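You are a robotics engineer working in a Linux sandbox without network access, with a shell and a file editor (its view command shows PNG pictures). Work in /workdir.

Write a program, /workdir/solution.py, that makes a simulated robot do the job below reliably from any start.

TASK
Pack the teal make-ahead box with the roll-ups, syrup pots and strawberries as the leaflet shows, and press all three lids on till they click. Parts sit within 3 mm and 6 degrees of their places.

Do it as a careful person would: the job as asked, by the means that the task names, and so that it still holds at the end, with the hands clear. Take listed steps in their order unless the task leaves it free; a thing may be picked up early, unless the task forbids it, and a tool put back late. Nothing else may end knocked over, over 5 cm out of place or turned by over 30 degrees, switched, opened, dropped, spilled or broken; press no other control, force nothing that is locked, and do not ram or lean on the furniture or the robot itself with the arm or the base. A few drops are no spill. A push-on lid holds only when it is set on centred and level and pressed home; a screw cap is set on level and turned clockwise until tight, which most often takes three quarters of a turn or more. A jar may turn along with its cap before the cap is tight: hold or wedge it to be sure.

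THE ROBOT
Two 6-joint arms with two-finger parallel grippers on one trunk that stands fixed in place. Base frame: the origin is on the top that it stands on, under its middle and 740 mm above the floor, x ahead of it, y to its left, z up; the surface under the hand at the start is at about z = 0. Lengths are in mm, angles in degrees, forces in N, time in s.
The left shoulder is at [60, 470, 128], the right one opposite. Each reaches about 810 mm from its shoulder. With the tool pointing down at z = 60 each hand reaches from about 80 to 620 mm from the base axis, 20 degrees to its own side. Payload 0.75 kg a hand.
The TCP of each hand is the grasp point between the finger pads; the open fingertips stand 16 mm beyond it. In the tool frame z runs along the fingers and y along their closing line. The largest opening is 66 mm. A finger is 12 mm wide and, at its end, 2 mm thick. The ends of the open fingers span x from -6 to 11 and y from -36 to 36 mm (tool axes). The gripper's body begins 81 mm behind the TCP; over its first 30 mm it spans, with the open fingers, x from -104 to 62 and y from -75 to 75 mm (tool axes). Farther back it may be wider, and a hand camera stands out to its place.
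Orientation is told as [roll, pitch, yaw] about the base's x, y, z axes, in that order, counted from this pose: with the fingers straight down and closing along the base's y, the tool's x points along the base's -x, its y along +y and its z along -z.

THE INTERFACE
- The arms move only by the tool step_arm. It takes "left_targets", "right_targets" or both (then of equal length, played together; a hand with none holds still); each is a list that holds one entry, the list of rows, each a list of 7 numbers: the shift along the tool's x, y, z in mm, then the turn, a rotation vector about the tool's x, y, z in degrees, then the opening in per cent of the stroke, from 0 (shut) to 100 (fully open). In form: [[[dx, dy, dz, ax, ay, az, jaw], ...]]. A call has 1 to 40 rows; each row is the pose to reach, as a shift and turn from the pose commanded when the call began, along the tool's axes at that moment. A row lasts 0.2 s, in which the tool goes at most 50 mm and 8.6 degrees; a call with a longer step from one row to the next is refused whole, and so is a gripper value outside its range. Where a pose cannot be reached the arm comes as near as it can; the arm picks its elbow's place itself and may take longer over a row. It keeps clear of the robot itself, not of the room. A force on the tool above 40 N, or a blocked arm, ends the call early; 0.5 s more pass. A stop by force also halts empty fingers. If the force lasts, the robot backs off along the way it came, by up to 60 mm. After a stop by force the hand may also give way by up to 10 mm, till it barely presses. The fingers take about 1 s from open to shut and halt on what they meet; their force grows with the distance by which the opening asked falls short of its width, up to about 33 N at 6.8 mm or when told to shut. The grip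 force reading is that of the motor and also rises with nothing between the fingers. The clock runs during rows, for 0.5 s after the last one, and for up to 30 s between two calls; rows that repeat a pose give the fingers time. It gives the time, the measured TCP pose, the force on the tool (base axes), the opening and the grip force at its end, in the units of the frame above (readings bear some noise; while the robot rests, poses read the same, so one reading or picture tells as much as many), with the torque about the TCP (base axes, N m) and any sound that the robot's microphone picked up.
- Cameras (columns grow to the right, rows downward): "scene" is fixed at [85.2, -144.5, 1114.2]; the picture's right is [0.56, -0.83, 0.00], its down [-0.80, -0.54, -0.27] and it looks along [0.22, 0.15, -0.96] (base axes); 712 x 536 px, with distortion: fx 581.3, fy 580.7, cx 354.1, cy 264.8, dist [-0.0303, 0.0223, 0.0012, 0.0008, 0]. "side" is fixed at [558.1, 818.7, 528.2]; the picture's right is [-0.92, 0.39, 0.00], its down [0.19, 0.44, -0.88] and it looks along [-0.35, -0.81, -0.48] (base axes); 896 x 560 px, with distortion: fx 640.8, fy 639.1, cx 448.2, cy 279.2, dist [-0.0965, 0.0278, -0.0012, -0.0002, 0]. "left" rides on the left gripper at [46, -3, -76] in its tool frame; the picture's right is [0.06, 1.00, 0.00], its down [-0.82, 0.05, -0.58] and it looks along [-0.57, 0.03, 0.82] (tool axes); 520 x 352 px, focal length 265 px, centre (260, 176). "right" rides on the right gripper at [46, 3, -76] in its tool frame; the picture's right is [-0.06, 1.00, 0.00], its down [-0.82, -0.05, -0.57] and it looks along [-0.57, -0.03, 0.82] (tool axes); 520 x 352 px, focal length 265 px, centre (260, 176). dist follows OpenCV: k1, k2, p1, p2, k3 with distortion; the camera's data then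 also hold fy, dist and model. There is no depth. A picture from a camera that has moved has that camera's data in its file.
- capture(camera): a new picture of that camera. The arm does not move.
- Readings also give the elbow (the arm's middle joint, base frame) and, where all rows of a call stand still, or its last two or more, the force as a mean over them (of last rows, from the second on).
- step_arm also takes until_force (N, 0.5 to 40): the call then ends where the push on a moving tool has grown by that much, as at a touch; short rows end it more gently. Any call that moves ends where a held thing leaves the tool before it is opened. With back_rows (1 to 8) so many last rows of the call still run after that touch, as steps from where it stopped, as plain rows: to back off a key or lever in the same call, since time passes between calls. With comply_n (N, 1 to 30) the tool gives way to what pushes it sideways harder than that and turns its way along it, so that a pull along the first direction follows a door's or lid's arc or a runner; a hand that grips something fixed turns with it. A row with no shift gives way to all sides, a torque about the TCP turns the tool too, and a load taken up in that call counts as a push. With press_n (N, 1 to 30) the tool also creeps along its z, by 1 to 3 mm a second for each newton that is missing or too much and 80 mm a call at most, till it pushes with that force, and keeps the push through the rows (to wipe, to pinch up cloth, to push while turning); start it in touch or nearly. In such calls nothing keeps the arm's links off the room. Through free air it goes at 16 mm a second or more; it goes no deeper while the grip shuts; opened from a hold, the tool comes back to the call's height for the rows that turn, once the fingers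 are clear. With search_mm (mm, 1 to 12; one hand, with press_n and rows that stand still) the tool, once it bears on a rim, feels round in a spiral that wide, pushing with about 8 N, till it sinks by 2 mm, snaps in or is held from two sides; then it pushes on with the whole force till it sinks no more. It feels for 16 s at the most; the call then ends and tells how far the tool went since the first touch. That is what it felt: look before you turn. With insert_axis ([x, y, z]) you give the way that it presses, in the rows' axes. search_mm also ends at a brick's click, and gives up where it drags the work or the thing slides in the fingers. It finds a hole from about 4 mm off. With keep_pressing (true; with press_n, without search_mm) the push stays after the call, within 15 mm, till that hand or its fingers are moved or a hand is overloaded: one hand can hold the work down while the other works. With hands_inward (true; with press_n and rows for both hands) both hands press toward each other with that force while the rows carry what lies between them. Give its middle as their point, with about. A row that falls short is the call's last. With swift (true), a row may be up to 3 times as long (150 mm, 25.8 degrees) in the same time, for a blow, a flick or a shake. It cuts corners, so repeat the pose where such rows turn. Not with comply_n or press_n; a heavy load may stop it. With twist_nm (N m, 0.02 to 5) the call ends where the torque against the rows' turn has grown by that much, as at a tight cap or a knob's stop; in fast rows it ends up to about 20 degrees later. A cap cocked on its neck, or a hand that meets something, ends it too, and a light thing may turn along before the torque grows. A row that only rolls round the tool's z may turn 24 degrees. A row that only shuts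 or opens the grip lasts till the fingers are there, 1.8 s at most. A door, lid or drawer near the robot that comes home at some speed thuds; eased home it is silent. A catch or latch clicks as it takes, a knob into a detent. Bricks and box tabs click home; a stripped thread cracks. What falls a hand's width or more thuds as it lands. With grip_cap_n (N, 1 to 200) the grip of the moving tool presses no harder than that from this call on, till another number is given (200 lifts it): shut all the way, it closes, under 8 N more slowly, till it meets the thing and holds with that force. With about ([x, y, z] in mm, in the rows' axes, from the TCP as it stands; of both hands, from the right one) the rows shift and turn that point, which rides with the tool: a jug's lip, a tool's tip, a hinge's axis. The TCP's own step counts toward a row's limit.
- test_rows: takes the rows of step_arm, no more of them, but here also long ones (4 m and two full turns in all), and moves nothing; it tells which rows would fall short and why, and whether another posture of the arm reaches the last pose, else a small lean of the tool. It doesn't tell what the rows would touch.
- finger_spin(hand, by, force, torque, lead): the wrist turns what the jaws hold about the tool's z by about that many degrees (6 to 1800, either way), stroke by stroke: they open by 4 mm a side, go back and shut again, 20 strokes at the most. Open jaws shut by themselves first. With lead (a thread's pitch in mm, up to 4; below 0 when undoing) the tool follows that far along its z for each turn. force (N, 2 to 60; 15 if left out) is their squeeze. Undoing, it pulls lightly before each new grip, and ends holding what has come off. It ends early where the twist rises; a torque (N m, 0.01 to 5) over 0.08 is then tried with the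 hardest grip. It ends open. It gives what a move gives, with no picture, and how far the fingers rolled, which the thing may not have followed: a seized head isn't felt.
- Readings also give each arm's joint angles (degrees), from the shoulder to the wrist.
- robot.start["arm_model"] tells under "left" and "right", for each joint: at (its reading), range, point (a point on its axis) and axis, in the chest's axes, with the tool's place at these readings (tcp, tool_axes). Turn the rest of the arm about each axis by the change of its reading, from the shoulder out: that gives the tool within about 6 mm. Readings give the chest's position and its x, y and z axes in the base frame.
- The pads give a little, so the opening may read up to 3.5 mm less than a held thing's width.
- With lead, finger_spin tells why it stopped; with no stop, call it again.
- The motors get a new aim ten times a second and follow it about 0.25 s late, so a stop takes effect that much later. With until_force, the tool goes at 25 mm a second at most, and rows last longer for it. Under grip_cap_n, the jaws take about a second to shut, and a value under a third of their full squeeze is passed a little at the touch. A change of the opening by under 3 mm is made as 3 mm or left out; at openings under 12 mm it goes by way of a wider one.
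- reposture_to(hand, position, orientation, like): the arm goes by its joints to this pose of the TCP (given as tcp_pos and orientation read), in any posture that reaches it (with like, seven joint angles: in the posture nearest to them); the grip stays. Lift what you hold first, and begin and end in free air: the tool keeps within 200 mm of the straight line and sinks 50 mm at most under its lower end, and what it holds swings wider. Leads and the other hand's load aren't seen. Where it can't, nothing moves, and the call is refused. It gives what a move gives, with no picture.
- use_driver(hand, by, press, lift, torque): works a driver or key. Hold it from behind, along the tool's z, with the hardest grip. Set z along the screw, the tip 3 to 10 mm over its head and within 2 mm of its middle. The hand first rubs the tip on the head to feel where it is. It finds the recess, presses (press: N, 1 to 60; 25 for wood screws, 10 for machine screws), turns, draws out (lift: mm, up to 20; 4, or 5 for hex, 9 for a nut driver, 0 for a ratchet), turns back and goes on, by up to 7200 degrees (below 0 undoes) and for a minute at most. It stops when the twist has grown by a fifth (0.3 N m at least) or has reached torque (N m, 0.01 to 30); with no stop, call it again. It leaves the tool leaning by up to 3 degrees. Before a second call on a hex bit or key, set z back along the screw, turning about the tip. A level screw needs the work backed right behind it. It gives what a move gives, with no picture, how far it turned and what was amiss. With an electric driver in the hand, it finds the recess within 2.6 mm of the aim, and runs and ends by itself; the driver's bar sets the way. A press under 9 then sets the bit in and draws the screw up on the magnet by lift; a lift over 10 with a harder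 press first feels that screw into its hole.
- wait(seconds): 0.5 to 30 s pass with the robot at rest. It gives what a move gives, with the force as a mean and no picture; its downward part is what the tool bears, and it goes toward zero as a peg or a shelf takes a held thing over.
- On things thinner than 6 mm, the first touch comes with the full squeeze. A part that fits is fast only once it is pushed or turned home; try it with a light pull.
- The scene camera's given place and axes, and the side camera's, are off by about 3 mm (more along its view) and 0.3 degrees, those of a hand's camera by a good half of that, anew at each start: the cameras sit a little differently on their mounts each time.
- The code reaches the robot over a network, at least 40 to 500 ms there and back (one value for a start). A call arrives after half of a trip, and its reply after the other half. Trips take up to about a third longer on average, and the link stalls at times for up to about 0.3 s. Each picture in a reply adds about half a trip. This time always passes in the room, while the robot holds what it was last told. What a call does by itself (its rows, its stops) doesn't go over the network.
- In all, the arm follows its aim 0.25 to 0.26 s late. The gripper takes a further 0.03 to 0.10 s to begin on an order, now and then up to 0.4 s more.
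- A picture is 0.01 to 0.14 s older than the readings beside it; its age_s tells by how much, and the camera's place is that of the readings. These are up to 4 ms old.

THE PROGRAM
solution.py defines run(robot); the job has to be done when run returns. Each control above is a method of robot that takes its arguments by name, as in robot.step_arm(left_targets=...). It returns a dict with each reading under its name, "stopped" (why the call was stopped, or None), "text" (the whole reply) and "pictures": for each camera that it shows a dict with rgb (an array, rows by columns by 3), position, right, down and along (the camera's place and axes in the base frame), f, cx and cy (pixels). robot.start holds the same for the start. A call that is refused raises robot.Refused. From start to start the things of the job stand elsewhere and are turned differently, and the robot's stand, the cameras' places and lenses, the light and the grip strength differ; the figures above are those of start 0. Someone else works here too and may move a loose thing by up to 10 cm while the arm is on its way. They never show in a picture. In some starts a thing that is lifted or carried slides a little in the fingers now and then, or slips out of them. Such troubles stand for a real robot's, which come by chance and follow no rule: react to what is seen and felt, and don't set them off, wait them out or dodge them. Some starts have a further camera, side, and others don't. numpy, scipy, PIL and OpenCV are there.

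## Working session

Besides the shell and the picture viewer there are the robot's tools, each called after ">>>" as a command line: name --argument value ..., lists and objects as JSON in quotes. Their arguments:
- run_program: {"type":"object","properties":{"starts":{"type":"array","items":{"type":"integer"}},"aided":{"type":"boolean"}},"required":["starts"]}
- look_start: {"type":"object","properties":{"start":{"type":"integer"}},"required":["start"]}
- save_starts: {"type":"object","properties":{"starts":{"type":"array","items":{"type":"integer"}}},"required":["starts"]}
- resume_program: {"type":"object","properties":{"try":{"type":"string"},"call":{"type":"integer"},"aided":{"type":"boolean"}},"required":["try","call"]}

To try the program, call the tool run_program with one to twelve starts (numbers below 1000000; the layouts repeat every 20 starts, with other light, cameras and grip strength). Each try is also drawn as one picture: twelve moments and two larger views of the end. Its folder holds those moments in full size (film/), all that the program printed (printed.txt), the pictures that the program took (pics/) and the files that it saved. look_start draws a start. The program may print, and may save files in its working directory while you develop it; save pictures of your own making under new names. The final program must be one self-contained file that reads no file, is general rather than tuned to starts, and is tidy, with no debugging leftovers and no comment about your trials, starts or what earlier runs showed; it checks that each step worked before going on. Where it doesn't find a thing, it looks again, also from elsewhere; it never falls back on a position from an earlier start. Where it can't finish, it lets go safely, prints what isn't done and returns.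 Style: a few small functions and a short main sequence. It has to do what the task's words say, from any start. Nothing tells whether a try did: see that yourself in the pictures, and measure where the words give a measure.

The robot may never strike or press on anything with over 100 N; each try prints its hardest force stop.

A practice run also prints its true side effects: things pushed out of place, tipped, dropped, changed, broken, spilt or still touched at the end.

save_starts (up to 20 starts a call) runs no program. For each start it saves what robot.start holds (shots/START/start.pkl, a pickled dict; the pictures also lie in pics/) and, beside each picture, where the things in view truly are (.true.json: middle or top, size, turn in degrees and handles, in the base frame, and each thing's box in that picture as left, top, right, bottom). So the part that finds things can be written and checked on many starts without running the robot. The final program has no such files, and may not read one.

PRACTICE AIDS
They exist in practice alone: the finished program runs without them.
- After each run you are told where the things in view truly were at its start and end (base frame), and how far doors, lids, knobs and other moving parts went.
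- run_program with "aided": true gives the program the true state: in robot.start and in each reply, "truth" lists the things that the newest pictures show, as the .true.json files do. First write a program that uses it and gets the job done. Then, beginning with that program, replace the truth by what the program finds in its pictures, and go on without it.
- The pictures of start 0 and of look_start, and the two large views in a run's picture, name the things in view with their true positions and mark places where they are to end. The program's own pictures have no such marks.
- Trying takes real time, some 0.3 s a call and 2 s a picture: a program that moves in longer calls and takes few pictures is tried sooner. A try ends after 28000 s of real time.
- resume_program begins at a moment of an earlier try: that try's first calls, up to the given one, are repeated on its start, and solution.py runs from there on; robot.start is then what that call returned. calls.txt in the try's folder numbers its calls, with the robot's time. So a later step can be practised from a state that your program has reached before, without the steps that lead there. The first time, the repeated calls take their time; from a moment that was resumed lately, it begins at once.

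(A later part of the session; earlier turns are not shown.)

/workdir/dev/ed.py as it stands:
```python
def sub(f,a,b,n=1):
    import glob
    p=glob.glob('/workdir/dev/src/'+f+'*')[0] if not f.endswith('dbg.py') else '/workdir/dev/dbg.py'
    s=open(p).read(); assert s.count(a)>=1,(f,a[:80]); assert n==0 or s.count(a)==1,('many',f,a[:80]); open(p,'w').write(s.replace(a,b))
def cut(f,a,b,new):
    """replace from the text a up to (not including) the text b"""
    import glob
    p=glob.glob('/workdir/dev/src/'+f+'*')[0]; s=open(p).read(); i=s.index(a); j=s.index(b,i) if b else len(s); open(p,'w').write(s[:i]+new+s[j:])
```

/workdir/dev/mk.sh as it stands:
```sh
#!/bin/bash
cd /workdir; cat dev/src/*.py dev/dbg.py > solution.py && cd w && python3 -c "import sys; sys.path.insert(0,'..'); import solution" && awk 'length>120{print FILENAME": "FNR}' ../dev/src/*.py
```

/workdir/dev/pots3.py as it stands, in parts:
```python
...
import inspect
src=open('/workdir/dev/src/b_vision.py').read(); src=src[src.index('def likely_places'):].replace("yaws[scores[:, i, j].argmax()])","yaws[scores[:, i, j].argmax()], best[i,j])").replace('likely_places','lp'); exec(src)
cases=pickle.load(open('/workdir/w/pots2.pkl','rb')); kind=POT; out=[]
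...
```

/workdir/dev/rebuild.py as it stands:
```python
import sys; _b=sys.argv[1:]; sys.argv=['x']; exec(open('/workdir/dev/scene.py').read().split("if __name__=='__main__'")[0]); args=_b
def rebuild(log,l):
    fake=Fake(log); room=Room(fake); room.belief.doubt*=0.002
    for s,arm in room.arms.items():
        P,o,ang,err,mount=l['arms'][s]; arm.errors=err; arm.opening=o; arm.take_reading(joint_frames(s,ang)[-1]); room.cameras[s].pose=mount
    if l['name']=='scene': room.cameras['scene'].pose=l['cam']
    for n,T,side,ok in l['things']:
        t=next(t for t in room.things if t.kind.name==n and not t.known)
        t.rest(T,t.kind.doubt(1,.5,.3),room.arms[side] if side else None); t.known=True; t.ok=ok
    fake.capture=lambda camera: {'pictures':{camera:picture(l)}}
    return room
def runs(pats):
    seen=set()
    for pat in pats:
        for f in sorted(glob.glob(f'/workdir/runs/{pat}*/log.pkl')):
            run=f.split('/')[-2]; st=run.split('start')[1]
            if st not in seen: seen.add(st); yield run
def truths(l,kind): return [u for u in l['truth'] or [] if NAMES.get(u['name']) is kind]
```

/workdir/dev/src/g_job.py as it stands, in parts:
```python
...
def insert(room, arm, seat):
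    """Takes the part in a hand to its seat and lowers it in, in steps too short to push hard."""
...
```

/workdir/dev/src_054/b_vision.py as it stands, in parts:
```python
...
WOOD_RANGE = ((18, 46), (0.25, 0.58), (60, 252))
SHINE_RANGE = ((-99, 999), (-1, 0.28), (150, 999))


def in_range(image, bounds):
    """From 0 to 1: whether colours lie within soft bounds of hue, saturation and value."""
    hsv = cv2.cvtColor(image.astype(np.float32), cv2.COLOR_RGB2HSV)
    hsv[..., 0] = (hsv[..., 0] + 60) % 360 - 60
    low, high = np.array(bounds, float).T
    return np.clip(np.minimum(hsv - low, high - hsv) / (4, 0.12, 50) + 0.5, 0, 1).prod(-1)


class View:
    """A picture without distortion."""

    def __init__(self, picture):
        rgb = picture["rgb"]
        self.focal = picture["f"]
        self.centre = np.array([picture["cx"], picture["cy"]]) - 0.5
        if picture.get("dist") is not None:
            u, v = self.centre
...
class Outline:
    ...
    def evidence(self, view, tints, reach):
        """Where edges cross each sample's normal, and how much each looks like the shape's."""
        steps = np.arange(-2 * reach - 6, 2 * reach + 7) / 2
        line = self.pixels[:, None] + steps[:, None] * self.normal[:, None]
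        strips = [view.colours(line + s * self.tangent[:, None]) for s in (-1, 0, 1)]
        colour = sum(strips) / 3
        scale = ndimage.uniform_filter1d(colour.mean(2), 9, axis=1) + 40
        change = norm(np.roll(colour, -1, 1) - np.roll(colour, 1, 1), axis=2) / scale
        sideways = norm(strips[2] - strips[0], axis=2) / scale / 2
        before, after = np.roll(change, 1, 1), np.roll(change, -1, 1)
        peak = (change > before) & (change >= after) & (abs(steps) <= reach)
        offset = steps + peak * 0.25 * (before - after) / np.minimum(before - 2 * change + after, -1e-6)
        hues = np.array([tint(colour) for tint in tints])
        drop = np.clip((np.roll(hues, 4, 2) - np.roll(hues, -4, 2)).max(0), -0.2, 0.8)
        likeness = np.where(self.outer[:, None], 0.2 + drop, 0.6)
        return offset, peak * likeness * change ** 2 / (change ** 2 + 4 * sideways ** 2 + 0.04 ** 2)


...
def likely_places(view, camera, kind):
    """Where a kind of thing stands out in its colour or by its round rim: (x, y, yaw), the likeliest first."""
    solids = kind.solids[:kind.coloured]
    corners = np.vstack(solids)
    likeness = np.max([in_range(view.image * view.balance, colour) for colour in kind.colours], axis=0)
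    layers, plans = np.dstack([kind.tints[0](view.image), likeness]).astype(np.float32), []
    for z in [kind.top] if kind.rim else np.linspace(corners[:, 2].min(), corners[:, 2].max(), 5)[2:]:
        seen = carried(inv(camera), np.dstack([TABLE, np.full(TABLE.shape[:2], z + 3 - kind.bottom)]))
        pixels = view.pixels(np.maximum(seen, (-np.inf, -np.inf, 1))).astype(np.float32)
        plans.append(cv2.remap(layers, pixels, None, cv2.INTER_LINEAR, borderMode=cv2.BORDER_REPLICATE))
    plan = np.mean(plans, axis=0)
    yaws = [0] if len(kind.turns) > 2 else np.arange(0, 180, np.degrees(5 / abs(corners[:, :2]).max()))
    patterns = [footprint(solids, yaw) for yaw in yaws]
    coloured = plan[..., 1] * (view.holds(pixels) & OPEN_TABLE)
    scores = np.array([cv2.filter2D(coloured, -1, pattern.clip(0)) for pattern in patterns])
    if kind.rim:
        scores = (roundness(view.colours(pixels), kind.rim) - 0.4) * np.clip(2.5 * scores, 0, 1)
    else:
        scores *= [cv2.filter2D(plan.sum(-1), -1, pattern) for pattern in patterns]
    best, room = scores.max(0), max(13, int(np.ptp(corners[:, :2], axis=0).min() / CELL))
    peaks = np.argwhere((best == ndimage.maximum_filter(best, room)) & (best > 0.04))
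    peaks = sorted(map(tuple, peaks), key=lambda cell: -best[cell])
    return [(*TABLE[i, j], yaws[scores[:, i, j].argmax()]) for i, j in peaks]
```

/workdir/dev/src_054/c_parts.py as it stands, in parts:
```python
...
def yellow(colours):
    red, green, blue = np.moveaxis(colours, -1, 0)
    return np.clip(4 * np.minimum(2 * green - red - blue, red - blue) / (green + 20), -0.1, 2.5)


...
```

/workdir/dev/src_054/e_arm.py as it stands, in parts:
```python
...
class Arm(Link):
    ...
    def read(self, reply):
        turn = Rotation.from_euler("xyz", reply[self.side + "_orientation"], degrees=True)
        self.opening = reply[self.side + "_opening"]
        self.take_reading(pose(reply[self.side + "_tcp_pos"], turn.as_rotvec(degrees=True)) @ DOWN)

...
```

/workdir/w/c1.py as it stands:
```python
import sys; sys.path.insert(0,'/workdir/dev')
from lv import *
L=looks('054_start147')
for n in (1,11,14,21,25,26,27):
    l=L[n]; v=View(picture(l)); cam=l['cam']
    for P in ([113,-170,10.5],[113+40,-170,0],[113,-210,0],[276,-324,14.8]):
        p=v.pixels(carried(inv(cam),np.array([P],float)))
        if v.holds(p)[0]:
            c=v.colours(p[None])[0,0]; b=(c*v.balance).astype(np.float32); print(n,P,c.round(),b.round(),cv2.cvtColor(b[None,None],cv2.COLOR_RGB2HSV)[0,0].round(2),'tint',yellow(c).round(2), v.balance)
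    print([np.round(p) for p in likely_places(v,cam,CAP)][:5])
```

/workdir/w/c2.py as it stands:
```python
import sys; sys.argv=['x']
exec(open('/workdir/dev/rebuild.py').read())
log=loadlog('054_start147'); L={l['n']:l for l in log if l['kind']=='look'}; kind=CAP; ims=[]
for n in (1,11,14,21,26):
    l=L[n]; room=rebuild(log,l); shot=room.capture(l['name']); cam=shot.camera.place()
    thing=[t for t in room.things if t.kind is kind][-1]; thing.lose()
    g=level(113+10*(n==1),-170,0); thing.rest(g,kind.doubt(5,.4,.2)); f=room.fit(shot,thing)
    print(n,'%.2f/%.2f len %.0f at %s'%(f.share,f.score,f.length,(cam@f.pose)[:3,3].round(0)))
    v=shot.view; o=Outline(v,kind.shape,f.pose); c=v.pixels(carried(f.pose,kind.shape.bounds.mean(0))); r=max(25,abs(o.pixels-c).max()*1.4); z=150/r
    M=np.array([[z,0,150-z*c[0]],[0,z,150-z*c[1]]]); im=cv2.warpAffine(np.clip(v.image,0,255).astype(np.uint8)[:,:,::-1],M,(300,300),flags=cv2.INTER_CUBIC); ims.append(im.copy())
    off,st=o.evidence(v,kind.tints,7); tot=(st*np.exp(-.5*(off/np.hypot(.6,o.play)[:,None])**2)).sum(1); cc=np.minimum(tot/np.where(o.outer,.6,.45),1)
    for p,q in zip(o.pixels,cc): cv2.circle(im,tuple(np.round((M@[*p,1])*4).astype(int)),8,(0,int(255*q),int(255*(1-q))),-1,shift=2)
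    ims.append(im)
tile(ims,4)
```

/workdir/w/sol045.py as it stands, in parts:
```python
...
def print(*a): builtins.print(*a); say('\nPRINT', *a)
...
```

```bash
cd /workdir; ls -la w/*.pkl; (time python3 dev/seen.py build 054 050 049 045) 2>&1 | tail -5 & (time python3 dev/recall.py build 054 050 049 045) 2>&1 | tail -5; wait
```

```text
-rw-r--r-- 1 agent agent      8762 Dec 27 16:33 w/T12.pkl
-rw-r--r-- 1 agent agent 223623991 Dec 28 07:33 w/bcrop.pkl
-rw-r--r-- 1 agent agent      9495 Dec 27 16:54 w/box12.pkl
-rw-r--r-- 1 agent agent     37117 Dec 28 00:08 w/cal_029_start41.pkl
-rw-r--r-- 1 agent agent     27908 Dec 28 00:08 w/cal_029_start43.pkl
-rw-r--r-- 1 agent agent     33163 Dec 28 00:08 w/cal_029_start46.pkl
-rw-r--r-- 1 agent agent     39746 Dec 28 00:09 w/cal_029_start50.pkl
-rw-r--r-- 1 agent agent     39755 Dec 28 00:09 w/cal_029_start52.pkl
-rw-r--r-- 1 agent agent     41077 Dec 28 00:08 w/cal_029_start53.pkl
-rw-r--r-- 1 agent agent     38439 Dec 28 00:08 w/cal_029_start54.pkl
-rw-r--r-- 1 agent agent     42390 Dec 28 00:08 w/cal_029_start55.pkl
-rw-r--r-- 1 agent agent     31847 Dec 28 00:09 w/cal_029_start56.pkl
-rw-r--r-- 1 agent agent     35798 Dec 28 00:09 w/cal_029_start57.pkl
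-rw-r--r-- 1 agent agent 146483473 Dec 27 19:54 w/cases.pkl
-rw-r--r-- 1 agent agent      2118 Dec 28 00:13 w/end_026_start14.pkl
-rw-r--r-- 1 agent agent      2118 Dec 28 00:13 w/end_026_start16.pkl
-rw-r--r-- 1 agent agent      2118 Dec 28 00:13 w/end_026_start18.pkl
-rw-r--r-- 1 agent agent      2118 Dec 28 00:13 w/end_026_start19.pkl
-rw-r--r-- 1 agent agent      2118 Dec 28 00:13 w/end_026_start21.pkl
-rw-r--r-- 1 agent agent      2118 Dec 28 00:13 w/end_026_start27.pkl
-rw-r--r-- 1 agent agent      2118 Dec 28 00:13 w/end_026_start32.pkl
-rw-r--r-- 1 agent agent      2118 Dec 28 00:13 w/end_026_start5.pkl
-rw-r--r-- 1 agent agent      2118 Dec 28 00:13 w/end_027_start16.pkl
-rw-r--r-- 1 agent agent      2118 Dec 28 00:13 w/end_027_start18.pkl
-rw-r--r-- 1 agent agent      2118 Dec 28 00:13 w/end_027_start27.pkl
-rw-r--r-- 1 agent agent      2118 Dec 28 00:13 w/end_027_start29.pkl
-rw-r--r-- 1 agent agent      2118 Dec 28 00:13 w/end_027_start32.pkl
-rw-r--r-- 1 agent agent      2118 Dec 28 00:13 w/end_027_start34.pkl
-rw-r--r-- 1 agent agent      2118 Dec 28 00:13 w/end_027_start42.pkl
-rw-r--r-- 1 agent agent      2118 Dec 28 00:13 w/end_027_start47.pkl
-rw-r--r-- 1 agent agent      2118 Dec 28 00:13 w/end_028_start38.pkl
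-rw-r--r-- 1 agent agent      2118 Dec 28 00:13 w/end_028_start41.pkl
-rw-r--r-- 1 agent agent      2118 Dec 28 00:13 w/end_028_start43.pkl
-rw-r--r-- 1 agent agent      2118 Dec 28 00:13 w/end_028_start44.pkl
-rw-r--r-- 1 agent agent      2118 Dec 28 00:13 w/end_028_start45.pkl
-rw-r--r-- 1 agent agent      2118 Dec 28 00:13 w/end_028_start46.pkl
-rw-r--r-- 1 agent agent      2118 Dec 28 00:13 w/end_028_start48.pkl
-rw-r--r-- 1 agent agent      2118 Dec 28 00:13 w/end_028_start50.pkl
-rw-r--r-- 1 agent agent      2118 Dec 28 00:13 w/end_028_start51.pkl
-rw-r--r-- 1 agent agent      2118 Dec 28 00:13 w/end_028_start53.pkl
-rw-r--r-- 1 agent agent      2118 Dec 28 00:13 w/end_029_start41.pkl
-rw-r--r-- 1 agent agent      2118 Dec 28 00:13 w/end_029_start43.pkl
-rw-r--r-- 1 agent agent      2118 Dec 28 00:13 w/end_029_start46.pkl
-rw-r--r-- 1 agent agent      2118 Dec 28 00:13 w/end_029_start50.pkl
-rw-r--r-- 1 agent agent      2118 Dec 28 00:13 w/end_029_start52.pkl
-rw-r--r-- 1 agent agent      2118 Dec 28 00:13 w/end_029_start53.pkl
-rw-r--r-- 1 agent agent      2118 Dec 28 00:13 w/end_029_start54.pkl
-rw-r--r-- 1 agent agent      2118 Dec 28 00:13 w/end_029_start55.pkl
-rw-r--r-- 1 agent agent      2118 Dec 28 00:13 w/end_029_start56.pkl
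-rw-r--r-- 1 agent agent      2118 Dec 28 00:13 w/end_029_start57.pkl
-rw-r--r-- 1 agent agent      2118 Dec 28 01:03 w/end_030_start43.pkl
-rw-r--r-- 1 agent agent      2118 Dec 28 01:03 w/end_030_start58.pkl
-rw-r--r-- 1 agent agent      2118 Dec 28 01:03 w/end_030_start59.pkl
-rw-r--r-- 1 agent agent      2118 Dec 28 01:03 w/end_030_start60.pkl
-rw-r--r-- 1 agent agent      2118 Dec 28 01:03 w/end_030_start61.pkl
-rw-r--r-- 1 agent agent      2118 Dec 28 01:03 w/end_030_start62.pkl
-rw-r--r-- 1 agent agent      2118 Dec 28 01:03 w/end_030_start63.pkl
-rw-r--r-- 1 agent agent      2118 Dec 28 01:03 w/end_030_start64.pkl
-rw-r--r-- 1 agent agent      2118 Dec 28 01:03 w/end_030_start65.pkl
-rw-r--r-- 1 agent agent      2118 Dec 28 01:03 w/end_030_start66.pkl
-rw-r--r-- 1 agent agent         5 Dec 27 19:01 w/fits_004.pkl
-rw-r--r-- 1 agent agent         5 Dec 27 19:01 w/fits_006.pkl
-rw-r--r-- 1 agent agent         5 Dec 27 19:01 w/fits_008.pkl
-rw-r--r-- 1 agent agent    138052 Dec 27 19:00 w/fits_010.pkl
-rw-r--r-- 1 agent agent    113689 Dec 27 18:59 w/fits_016.pkl
-rw-r--r-- 1 agent agent     13867 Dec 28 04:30 w/h4_0.pkl
-rw-r--r-- 1 agent agent     12526 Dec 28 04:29 w/h4_1.pkl
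-rw-r--r-- 1 agent agent  92176295 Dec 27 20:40 w/holds.pkl
-rw-r--r-- 1 agent agent      1410 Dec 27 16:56 w/kin12.pkl
-rw-r--r-- 1 agent agent      1393 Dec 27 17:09 w/kin12b.pkl
-rw-r--r-- 1 agent agent      1410 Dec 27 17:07 w/kin13.pkl
-rw-r--r-- 1 agent agent      1393 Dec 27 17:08 w/kin13b.pkl
-rw-r--r-- 1 agent agent   3735036 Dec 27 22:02 w/lag3.pkl
-rw-r--r-- 1 agent agent  18308971 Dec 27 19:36 w/log.pkl
-rw-r--r-- 1 agent agent 415567802 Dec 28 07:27 w/mnt.pkl
-rw-r--r-- 1 agent agent  27648328 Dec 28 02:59 w/ortho.pkl
-rw-r--r-- 1 agent agent    105381 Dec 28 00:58 w/p3_0.pkl
-rw-r--r-- 1 agent agent    104598 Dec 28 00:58 w/p3_1.pkl
-rw-r--r-- 1 agent agent 113372635 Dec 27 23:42 w/pots.pkl
-rw-r--r-- 1 agent agent 134146048 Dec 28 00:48 w/pots2.pkl
-rw-r--r-- 1 agent agent 206806216 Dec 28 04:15 w/recall.pkl
-rw-r--r-- 1 agent agent    447354 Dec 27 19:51 w/rollcol.pkl
-rw-r--r-- 1 agent agent  47548084 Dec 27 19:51 w/rolls.pkl
-rw-r--r-- 1 agent agent 186096712 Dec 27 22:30 w/seen.pkl
Counter({('box', False): 90, ('strawberry', False): 90, ('box lid', False): 89, ('roll-up', False): 89, ('pot lid', False): 89, ('short divider', False): 88, ('syrup pot', False): 88, ('long divider', False): 78, ('rack', False): 45})

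real	0m11.935s
user	0m9.025s
sys	0m1.747s
1163

real	0m12.608s
user	0m11.334s
sys	0m0.874s
```

```bash
cd /workdir; export OMP_NUM_THREADS=1 OPENBLAS_NUM_THREADS=1; (python3 dev/seen.py test > w/seen0.txt 2>&1 &  python3 dev/recall.py test > w/recall0.txt 2>&1; wait) & sleep 20; python3 - <<'E'
import sys; sys.path.insert(0,'/workdir/dev')
from ed import *
sub('b_vision','''SHINE_RANGE = ((-99, 999), (-1, 0.28), (150, 999))
''','''SHINE_RANGE = ((-99, 999), (-1, 0.28), (150, 999))
GLARE_RANGE = ((-99, 999), (-1, 2), (220, 999))
''')
sub('b_vision','''class View:''','''def latitude(light):
    """The grey levels that a contrast makes at this brightness, of which the cameras leave few in highlights."""
    return np.minimum(light + 40, 2 * (280 - light))


class View:''')
sub('b_vision','scale = ndimage.uniform_filter1d(colour.mean(2), 9, axis=1) + 40','scale = latitude(ndimage.uniform_filter1d(colour.mean(2), 9, axis=1))')
sub('b_vision','''    layers, plans =''','''    likeness = np.maximum(likeness, 0.3 * in_range(view.image, GLARE_RANGE))    # sunlight washes colours out
    layers, plans =''')
sub('c_parts','/ (green + 20), -0.1, 2.5)','/ latitude(green - 20), -0.1, 2.5)')
E
python3 w/c2.py; python3 w/c1.py | grep '^\['; wait; cat w/seen0.txt w/recall0.txt
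```

```text
1 0.73/0.73 len 107 at [ 123. -169.   -0.]
11 0.69/0.71 len 130 at [ 113. -172.   -0.]
14 0.71/0.72 len 171 at [ 112. -171.   -0.]
21 0.63/0.65 len 104 at [ 109. -171.    0.]
26 0.68/0.68 len 157 at [ 109. -171.    0.]
[array([ 285., -320.,    0.]), array([ 122., -168.,    0.])]
[array([ 272., -325.,    0.]), array([ 115., -175.,    0.]), array([355., -45.,   0.]), array([478., 290.,   0.]), array([385., -42.,   0.])]
[array([ 115., -172.,    0.]), array([ 340., -248.,    0.]), array([ 455., -198.,    0.]), array([ 382., -225.,    0.]), array([352., -40.,   0.])]
[array([ 272., -328.,    0.]), array([345., -48.,   0.]), array([ 112., -175.,    0.]), array([ 458., -312.,    0.]), array([242., -18.,   0.])]
[array([ 110., -170.,    0.]), array([  40., -332.,    0.]), array([ 160., -380.,    0.]), array([ -40., -310.,    0.])]
[array([ 112., -172.,    0.]), array([215.,  -8.,   0.]), array([285., -22.,   0.]), array([ -40., -385.,    0.])]
[array([315., 302.,   0.]), array([422., 358.,   0.]), array([385., 285.,   0.])]
box            here False n= 82 share [0.78 0.84 0.89 0.93] score [0.68 0.77 0.79 0.85] mean [0.74 0.81 0.85 0.89] [ 868  652 1001]
box lid        gone False n= 32 share [0.1  0.1  0.05 0.04] score [0.1  0.1  0.05 0.04] mean [0.1  0.1  0.05 0.04] [  3 736 952]
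box lid        gone True  n= 29 share [0.15 0.1  0.06 0.04] score [0.15 0.1  0.06 0.04] mean [0.15 0.1  0.06 0.04] [385 438 123]
box lid        here False n= 44 share [0.87 0.89 0.96 0.99] score [0.87 0.89 0.96 0.99] mean [0.87 0.89 0.96 0.99] [466 231 176]
box lid        here True  n= 38 share [0.91 0.92 0.95 0.97] score [0.91 0.92 0.95 0.97] mean [0.91 0.92 0.95 0.97] [ 465 1112  303]
long divider   gone False n= 17 share [1.   0.82 0.21 0.13] score [0.8  0.61 0.22 0.14] mean [0.9  0.71 0.21 0.13] [1152  532  506]
long divider   gone True  n= 88 share [0.56 0.38 0.23 0.12] score [0.54 0.34 0.23 0.14] mean [0.54 0.37 0.23 0.13] [ 963 1071  292]
long divider   here False n= 31 share [0.55 0.66 0.81 0.86] score [0.57 0.64 0.8  0.87] mean [0.56 0.65 0.81 0.86] [ 33 910  29]
long divider   here True  n=173 share [0.61 0.76 0.83 0.9 ] score [0.58 0.75 0.82 0.89] mean [0.59 0.76 0.83 0.89] [1068  965   53]
pot lid        gone False n= 27 share [0.1  0.08 0.05 0.03] score [0.13 0.1  0.07 0.03] mean [0.11 0.08 0.06 0.03] [236 101 768]
pot lid        gone True  n= 32 share [0.21 0.14 0.08 0.05] score [0.22 0.14 0.11 0.06] mean [0.21 0.13 0.09 0.05] [499 445 156]
pot lid        here False n= 37 share [0.94 0.96 0.99 1.  ] score [0.94 0.96 0.99 1.  ] mean [0.94 0.96 0.99 1.  ] [768 525 714]
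pot lid        here True  n= 47 share [0.79 0.83 0.88 0.92] score [0.81 0.84 0.88 0.92] mean [0.8  0.84 0.88 0.92] [ 156 1064   47]
rack           gone False n= 12 share [0.25 0.24 0.17 0.09] score [0.29 0.24 0.18 0.13] mean [0.27 0.24 0.17 0.11] [ 98 285 979]
rack           gone True  n= 10 share [0.31 0.3  0.26 0.11] score [0.3  0.3  0.25 0.16] mean [0.31 0.3  0.26 0.13] [259 711 413]
rack           here False n= 21 share [0.92 0.95 0.96 0.97] score [0.88 0.88 0.88 0.91] mean [0.91 0.92 0.92 0.94] [ 285  872 1086]
rack           here True  n= 63 share [0.65 0.78 0.85 0.91] score [0.66 0.72 0.79 0.86] mean [0.66 0.75 0.82 0.89] [1140    5   71]
roll-up        gone False n= 15 share [0.13 0.12 0.07 0.05] score [0.14 0.13 0.08 0.05] mean [0.13 0.13 0.07 0.05] [604 496 388]
roll-up        gone True  n= 17 share [0.25 0.24 0.16 0.11] score [0.25 0.24 0.15 0.11] mean [0.25 0.24 0.16 0.11] [551 180 902]
roll-up        here False n= 32 share [0.84 0.9  0.97 0.98] score [0.84 0.9  0.97 0.98] mean [0.84 0.9  0.97 0.98] [153 208 955]
roll-up        here True  n= 50 share [0.51 0.55 0.63 0.79] score [0.51 0.55 0.64 0.79] mean [0.51 0.55 0.63 0.79] [ 262 1089  551]
short divider  gone False n= 53 share [0.81 0.76 0.37 0.09] score [0.73 0.64 0.36 0.13] mean [0.77 0.7  0.36 0.12] [510 455 429]
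short divider  gone True  n= 94 share [0.31 0.24 0.15 0.06] score [0.3  0.24 0.14 0.08] mean [0.3  0.25 0.15 0.07] [672 273 941]
short divider  here False n= 68 share [0.84 0.86 0.93 0.98] score [0.72 0.81 0.91 0.95] mean [0.79 0.83 0.92 0.96] [ 247 1072  725]
short divider  here True  n=143 share [0.68 0.83 0.94 0.98] score [0.62 0.82 0.88 0.97] mean [0.65 0.83 0.91 0.97] [ 37 218 222]
strawberry     gone False n= 30 share [0.13 0.12 0.07 0.05] score [0.13 0.12 0.07 0.05] mean [0.13 0.12 0.07 0.05] [266 878  77]
strawberry     gone True  n=  7 share [0.25 0.22 0.16 0.08] score [0.25 0.22 0.16 0.08] mean [0.25 0.22 0.16 0.08] [932 392 798]
strawberry     here False n= 39 share [0.7  0.81 0.89 0.96] score [0.7  0.81 0.89 0.96] mean [0.7  0.81 0.89 0.96] [1092 1119  365]
strawberry     here True  n= 45 share [0.76 0.81 0.86 0.91] score [0.76 0.81 0.86 0.91] mean [0.76 0.81 0.86 0.91] [824 582 527]
syrup pot      gone False n= 53 share [0.3  0.26 0.13 0.06] score [0.34 0.26 0.15 0.1 ] mean [0.3  0.26 0.13 0.09] [1078   89  730]
syrup pot      gone True  n= 79 share [0.58 0.32 0.21 0.13] score [0.52 0.3  0.23 0.17] mean [0.55 0.33 0.22 0.15] [279 755 649]
syrup pot      here False n= 73 share [0.6  0.77 0.9  0.97] score [0.68 0.79 0.86 0.91] mean [0.64 0.78 0.89 0.94] [299 300 921]
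syrup pot      here True  n= 52 share [0.85 0.92 0.95 0.97] score [0.79 0.84 0.88 0.92] mean [0.86 0.88 0.92 0.94] [ 23 379 836]
box {'ok': 3}
box lid {'ok': 84, 'WRONG': 4, 'missed': 1}
rack {'ok': 45}
roll-up {'ok': 86, 'missed': 2, 'WRONG': 1}
pot lid {'ok': 88, 'missed': 1}
strawberry {'ok': 62, 'missed': 15, 'WRONG': 13}
long divider {'ok': 76, 'missed': 2}
short divider {'ok': 86, 'WRONG': 1, 'missed': 1}
syrup pot {'ok': 86, 'missed': 2}
(3, '054_start147', 17, 'box lid', 'WRONG', [386.0, -4.0, 49.0], [415.0, -215.0, 18.0])
(8, '054_start147', 26, 'pot lid', 'missed', '', [113.0, -170.0, 5.0])
(39, '054_start149', 113, 'strawberry', 'missed', '', [253.0, 285.0, 21.0])
(40, '054_start149', 159, 'strawberry', 'missed', '', [253.0, 285.0, 21.0])
(54, '054_start150', 156, 'strawberry', 'WRONG', [245.0, 239.0, 6.0], [253.0, 235.0, 21.0])
(55, '054_start150', 54, 'strawberry', 'missed', '', [253.0, 235.0, 21.0])
(57, '054_start150', 15, 'long divider', 'missed', '', [283.0, -210.0, 27.0])
(58, '054_start150', 43, 'short divider', 'WRONG', [237.0, -201.0, 4.0], [243.0, -175.0, 27.0])
(71, '054_start151', 123, 'strawberry', 'WRONG', [250.0, 201.0, 6.0], [251.0, 201.0, 21.0])
(122, '054_start154', 72, 'strawberry', 'missed', '', [253.0, 285.0, 21.0])
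(123, '054_start154', 74, 'strawberry', 'missed', '', [253.0, 285.0, 21.0])
(156, '054_start156', 67, 'strawberry', 'missed', '', [253.0, 285.0, 21.0])
(166, '054_start157', 11, 'box lid', 'WRONG', [423.0, -102.0, 0.0], [415.0, -315.0, 18.0])
(190, '054_start158', 88, 'strawberry', 'missed', '', [253.0, 285.0, 21.0])
(191, '054_start158', 86, 'strawberry', 'missed', '', [253.0, 285.0, 21.0])
(210, '050_start127', 14, 'long divider', 'missed', '', [283.0, -160.0, 27.0])
(213, '050_start127', 152, 'syrup pot', 'missed', '', [280.0, 473.0, 24.0])
(214, '050_start127', 153, 'syrup pot', 'missed', '', [280.0, 473.0, 24.0])
(241, '050_start130', 124, 'strawberry', 'WRONG', [244.0, 238.0, 6.0], [253.0, 235.0, 21.0])
(258, '050_start132', 120, 'strawberry', 'WRONG', [251.0, 186.0, 6.0], [253.0, 185.0, 21.0])
(292, '050_start135', 57, 'strawberry', 'missed', '', [253.0, 185.0, 21.0])
(344, '050_start143', 130, 'strawberry', 'WRONG', [255.0, 262.0, 6.0], [253.0, 260.0, 21.0])
(377, '050_start145', 139, 'strawberry', 'missed', '', [252.0, 185.0, 21.0])
(378, '050_start145', 50, 'strawberry', 'missed', '', [253.0, 185.0, 21.0])
(387, '050_start146', 11, 'box lid', 'WRONG', [415.0, -135.0, 0.0], [415.0, -315.0, 18.0])
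(394, '050_start146', 52, 'strawberry', 'WRONG', [245.0, 187.0, 6.0], [247.0, 182.0, 21.0])
(408, '049_start126', 54, 'roll-up', 'missed', '', [363.0, 229.0, 22.0])
(426, '049_start129', 212, 'strawberry', 'WRONG', [328.0, 423.0, 6.0], [328.0, 425.0, 15.0])
(440, '049_start131', 55, 'roll-up', 'WRONG', [372.0, 223.0, 20.0], [370.0, 243.0, 22.0])
(468, '049_start136', 12, 'box lid', 'WRONG', [373.0, -36.0, 0.0], [415.0, -215.0, 18.0])
(492, '049_start137', 56, 'strawberry', 'missed', '', [253.0, 185.0, 21.0])
(512, '049_start138', 29, 'short divider', 'missed', '', [243.0, -125.0, 27.0])
(525, '049_start139', 118, 'strawberry', 'WRONG', [255.0, 187.0, 6.0], [253.0, 185.0, 21.0])
(559, '045_start101', 125, 'strawberry', 'WRONG', [254.0, 185.0, 6.0], [253.0, 185.0, 21.0])
(560, '045_start101', 50, 'strawberry', 'missed', '', [253.0, 185.0, 21.0])
(587, '045_start116', 54, 'roll-up', 'missed', '', [372.0, 325.0, 22.0])
(608, '045_start118', 62, 'strawberry', 'missed', '', [253.0, 285.0, 21.0])
(640, '045_start120', 121, 'strawberry', 'WRONG', [265.0, 185.0, 6.0], [253.0, 185.0, 21.0])
(672, '045_start122', 50, 'strawberry', 'missed', '', [244.0, 294.0, 21.0])
(698, '045_start124', 157, 'box lid', 'missed', '', [415.0, -315.0, 18.0])
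(705, '045_start124', 118, 'strawberry', 'WRONG', [258.0, 267.0, 6.0], [253.0, 260.0, 21.0])
(706, '045_start124', 118, 'strawberry', 'WRONG', [259.0, 190.0, 6.0], [253.0, 185.0, 21.0])
(721, '045_start125', 120, 'strawberry', 'WRONG', [250.0, 186.0, 6.0], [253.0, 185.0, 21.0])
519.2367370128632
```

```bash
cd /workdir; export OMP_NUM_THREADS=1 OPENBLAS_NUM_THREADS=1; (python3 dev/seen.py test > w/seen1.txt 2>&1; python3 dev/scene.py 054 050 > w/scene1.txt 2>&1) &  python3 dev/recall.py test > w/recall1.txt 2>&1 & sleep 570; cut -c1-125 w/seen1.txt; cat w/scene1.txt
```

```text
box            here False n= 82 share [0.78 0.83 0.89 0.93] score [0.68 0.76 0.8  0.85] mean [0.74 0.81 0.85 0.89] [ 868  652
box lid        gone False n= 33 share [0.11 0.1  0.07 0.04] score [0.11 0.1  0.07 0.04] mean [0.11 0.1  0.07 0.04] [  3 736 9
box lid        gone True  n= 29 share [0.16 0.1  0.07 0.04] score [0.16 0.1  0.07 0.04] mean [0.16 0.1  0.07 0.04] [1004  438
box lid        here False n= 44 share [0.87 0.89 0.96 0.99] score [0.87 0.89 0.96 0.99] mean [0.87 0.89 0.96 0.99] [231 466 1
box lid        here True  n= 38 share [0.89 0.92 0.95 0.98] score [0.89 0.92 0.95 0.98] mean [0.89 0.92 0.95 0.98] [ 465 1112
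long divider   gone False n= 19 share [1.   0.79 0.22 0.12] score [0.8  0.58 0.26 0.15] mean [0.9  0.69 0.24 0.13] [ 78 532 5
long divider   gone True  n= 88 share [0.56 0.37 0.23 0.12] score [0.54 0.34 0.23 0.14] mean [0.53 0.37 0.23 0.13] [ 963 1071
long divider   here False n= 31 share [0.55 0.66 0.81 0.86] score [0.59 0.66 0.81 0.87] mean [0.57 0.66 0.82 0.87] [ 33  29 9
long divider   here True  n=173 share [0.63 0.75 0.83 0.89] score [0.63 0.76 0.84 0.9 ] mean [0.63 0.77 0.84 0.9 ] [1068  965
pot lid        gone False n= 27 share [0.1  0.08 0.05 0.03] score [0.13 0.1  0.07 0.03] mean [0.11 0.08 0.06 0.03] [236 101 7
pot lid        gone True  n= 32 share [0.21 0.14 0.08 0.05] score [0.22 0.14 0.11 0.06] mean [0.21 0.13 0.09 0.05] [499 445 1
pot lid        here False n= 37 share [0.94 0.97 1.   1.  ] score [0.94 0.97 0.99 1.  ] mean [0.94 0.97 0.99 1.  ] [768 525 7
pot lid        here True  n= 47 share [0.79 0.83 0.88 0.92] score [0.82 0.84 0.88 0.92] mean [0.8  0.84 0.88 0.92] [ 156 1064
rack           gone False n= 12 share [0.25 0.24 0.17 0.09] score [0.29 0.25 0.18 0.13] mean [0.27 0.24 0.17 0.11] [ 98 285 9
rack           gone True  n= 10 share [0.32 0.31 0.26 0.11] score [0.3  0.3  0.25 0.16] mean [0.31 0.3  0.26 0.13] [259 711 4
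rack           here False n= 21 share [0.92 0.95 0.96 0.97] score [0.88 0.88 0.88 0.91] mean [0.91 0.92 0.93 0.94] [ 285  872
rack           here True  n= 63 share [0.65 0.79 0.85 0.91] score [0.66 0.73 0.79 0.86] mean [0.66 0.76 0.82 0.89] [1140    5
roll-up        gone False n= 15 share [0.13 0.12 0.07 0.05] score [0.14 0.13 0.08 0.05] mean [0.13 0.13 0.07 0.05] [604 496 3
roll-up        gone True  n= 17 share [0.25 0.24 0.16 0.11] score [0.25 0.24 0.15 0.11] mean [0.25 0.24 0.16 0.11] [551 180 9
roll-up        here False n= 32 share [0.84 0.9  0.97 0.98] score [0.84 0.9  0.97 0.98] mean [0.84 0.9  0.97 0.98] [153 208 9
roll-up        here True  n= 50 share [0.51 0.55 0.63 0.79] score [0.51 0.55 0.64 0.79] mean [0.51 0.55 0.63 0.79] [ 262 1089
short divider  gone False n= 53 share [0.82 0.76 0.34 0.09] score [0.73 0.64 0.33 0.15] mean [0.77 0.7  0.33 0.12] [510 455 4
short divider  gone True  n= 94 share [0.31 0.24 0.13 0.06] score [0.3  0.25 0.14 0.08] mean [0.3  0.25 0.14 0.07] [1075  273
short divider  here False n= 68 share [0.82 0.86 0.94 0.98] score [0.8  0.85 0.91 0.96] mean [0.82 0.86 0.93 0.97] [ 725  940
short divider  here True  n=143 share [0.66 0.84 0.93 0.98] score [0.63 0.84 0.92 0.97] mean [0.66 0.84 0.92 0.97] [218  37 2
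strawberry     gone False n= 30 share [0.12 0.12 0.07 0.05] score [0.12 0.12 0.07 0.05] mean [0.12 0.12 0.07 0.05] [266  77 8
strawberry     gone True  n=  8 share [0.25 0.22 0.17 0.1 ] score [0.25 0.22 0.17 0.1 ] mean [0.25 0.22 0.17 0.1 ] [528 392 7
strawberry     here False n= 39 share [0.7  0.81 0.89 0.96] score [0.7  0.81 0.89 0.96] mean [0.7  0.81 0.89 0.96] [1092 1119
strawberry     here True  n= 45 share [0.76 0.81 0.86 0.91] score [0.76 0.81 0.86 0.91] mean [0.76 0.81 0.86 0.91] [824 582 5
syrup pot      gone False n= 53 share [0.28 0.24 0.13 0.08] score [0.29 0.26 0.15 0.11] mean [0.27 0.26 0.13 0.09] [730 485  
syrup pot      gone True  n= 78 share [0.58 0.32 0.21 0.14] score [0.52 0.3  0.23 0.18] mean [0.55 0.33 0.22 0.15] [279 755 6
syrup pot      here False n= 73 share [0.66 0.75 0.9  0.98] score [0.72 0.8  0.87 0.91] mean [0.69 0.78 0.89 0.94] [299 300 9
syrup pot      here True  n= 52 share [0.85 0.92 0.95 0.97] score [0.83 0.85 0.89 0.92] mean [0.87 0.89 0.92 0.94] [379  23 8
054_start147 []
054_start148 []
054_start149 []
054_start150 []
054_start151 []
054_start152 []
054_start153 []
054_start154 ['roll-up off 308 -1']
054_start155 []
054_start156 ['roll-up off 13 0']
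054_start157 []
054_start158 []
050_start127 ['long divider off 19 0']
050_start128 []
050_start130 []
050_start132 []
050_start133 []
050_start135 ['roll-up off 13 0', 'roll-up off 15 0', 'roll-up off 13 0']
050_start140 []
050_start141 []
050_start143 []
```

```bash
cd /workdir; sleep 100; head -12 w/recall1.txt | cut -c1-100; diff <(grep '^(' w/recall0.txt | cut -d, -f1-5) <(grep '^(' w/recall1.txt | cut -d, -f1-5); python3 - <<'E'
import glob,re,collections
C=collections.Counter(); n=0
for p in '037 039 043 044 045 049 050 054'.split():
    for f in sorted(glob.glob(f'/workdir/runs/{p}_*/trace.txt')):
        T=open(f).read(); n+=1; cur=''; sub=''
        ok='The box is packed' in T
        for l in T.split('\n'):
            if l.startswith('-- fill'): cur=l[8:]
            if l.startswith('-- '): sub=l.split()[1]
            if l.startswith('PRINT Setback') and 'left the tool' in l: print(f.split('/')[-2],cur,sub,ok); C[cur]+=1
print(n,C)
E
```

```text
box {'ok': 3}
box lid {'ok': 84, 'WRONG': 3, 'missed': 2}
rack {'ok': 45}
roll-up {'ok': 86, 'missed': 2, 'WRONG': 1}
pot lid {'ok': 89}
strawberry {'ok': 60, 'missed': 15, 'WRONG': 15}
long divider {'ok': 76, 'missed': 2}
short divider {'ok': 86, 'WRONG': 1, 'missed': 1}
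syrup pot {'ok': 86, 'missed': 2}
(39, '054_start149', 113, 'strawberry', 'missed', '', [253.0, 285.0, 21.0])
(40, '054_start149', 159, 'strawberry', 'missed', '', [253.0, 285.0, 21.0])
(54, '054_start150', 156, 'strawberry', 'WRONG', [245.0, 239.0, 6.0], [253.0, 235.0, 21.0])
1,2d0
< (3, '054_start147', 17, 'box lid', 'WRONG'
< (8, '054_start147', 26, 'pot lid', 'missed'
11a10
> (139, '054_start155', 149, 'strawberry', 'WRONG'
18a18
> (225, '050_start128', 151, 'strawberry', 'WRONG'
25a26
> (388, '050_start146', 171, 'box lid', 'missed'
039_start88 strawberry carry False
039_start93 box lid grasp True
043_start102 pot lid carry True
043_start96 syrup pot grasp True
044_start114 pot lid carry True
045_start120 strawberry carry False
045_start120 strawberry grasp False
045_start123 roll-up carry True
045_start88 rack grasp True
049_start127 box carry False
049_start129 strawberry carry True
050_start127 syrup pot carry False
050_start133 syrup pot grasp True
054_start157 box lid carry True
94 Counter({'strawberry': 4, 'syrup pot': 3, 'box lid': 2, 'pot lid': 2, 'roll-up': 1, 'rack': 1, 'box': 1})
```

```bash
cd /workdir; pkill -f dev/scene.py; dev/mk.sh; cp -r dev/src dev/src_055
```

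```text
(no output)
```

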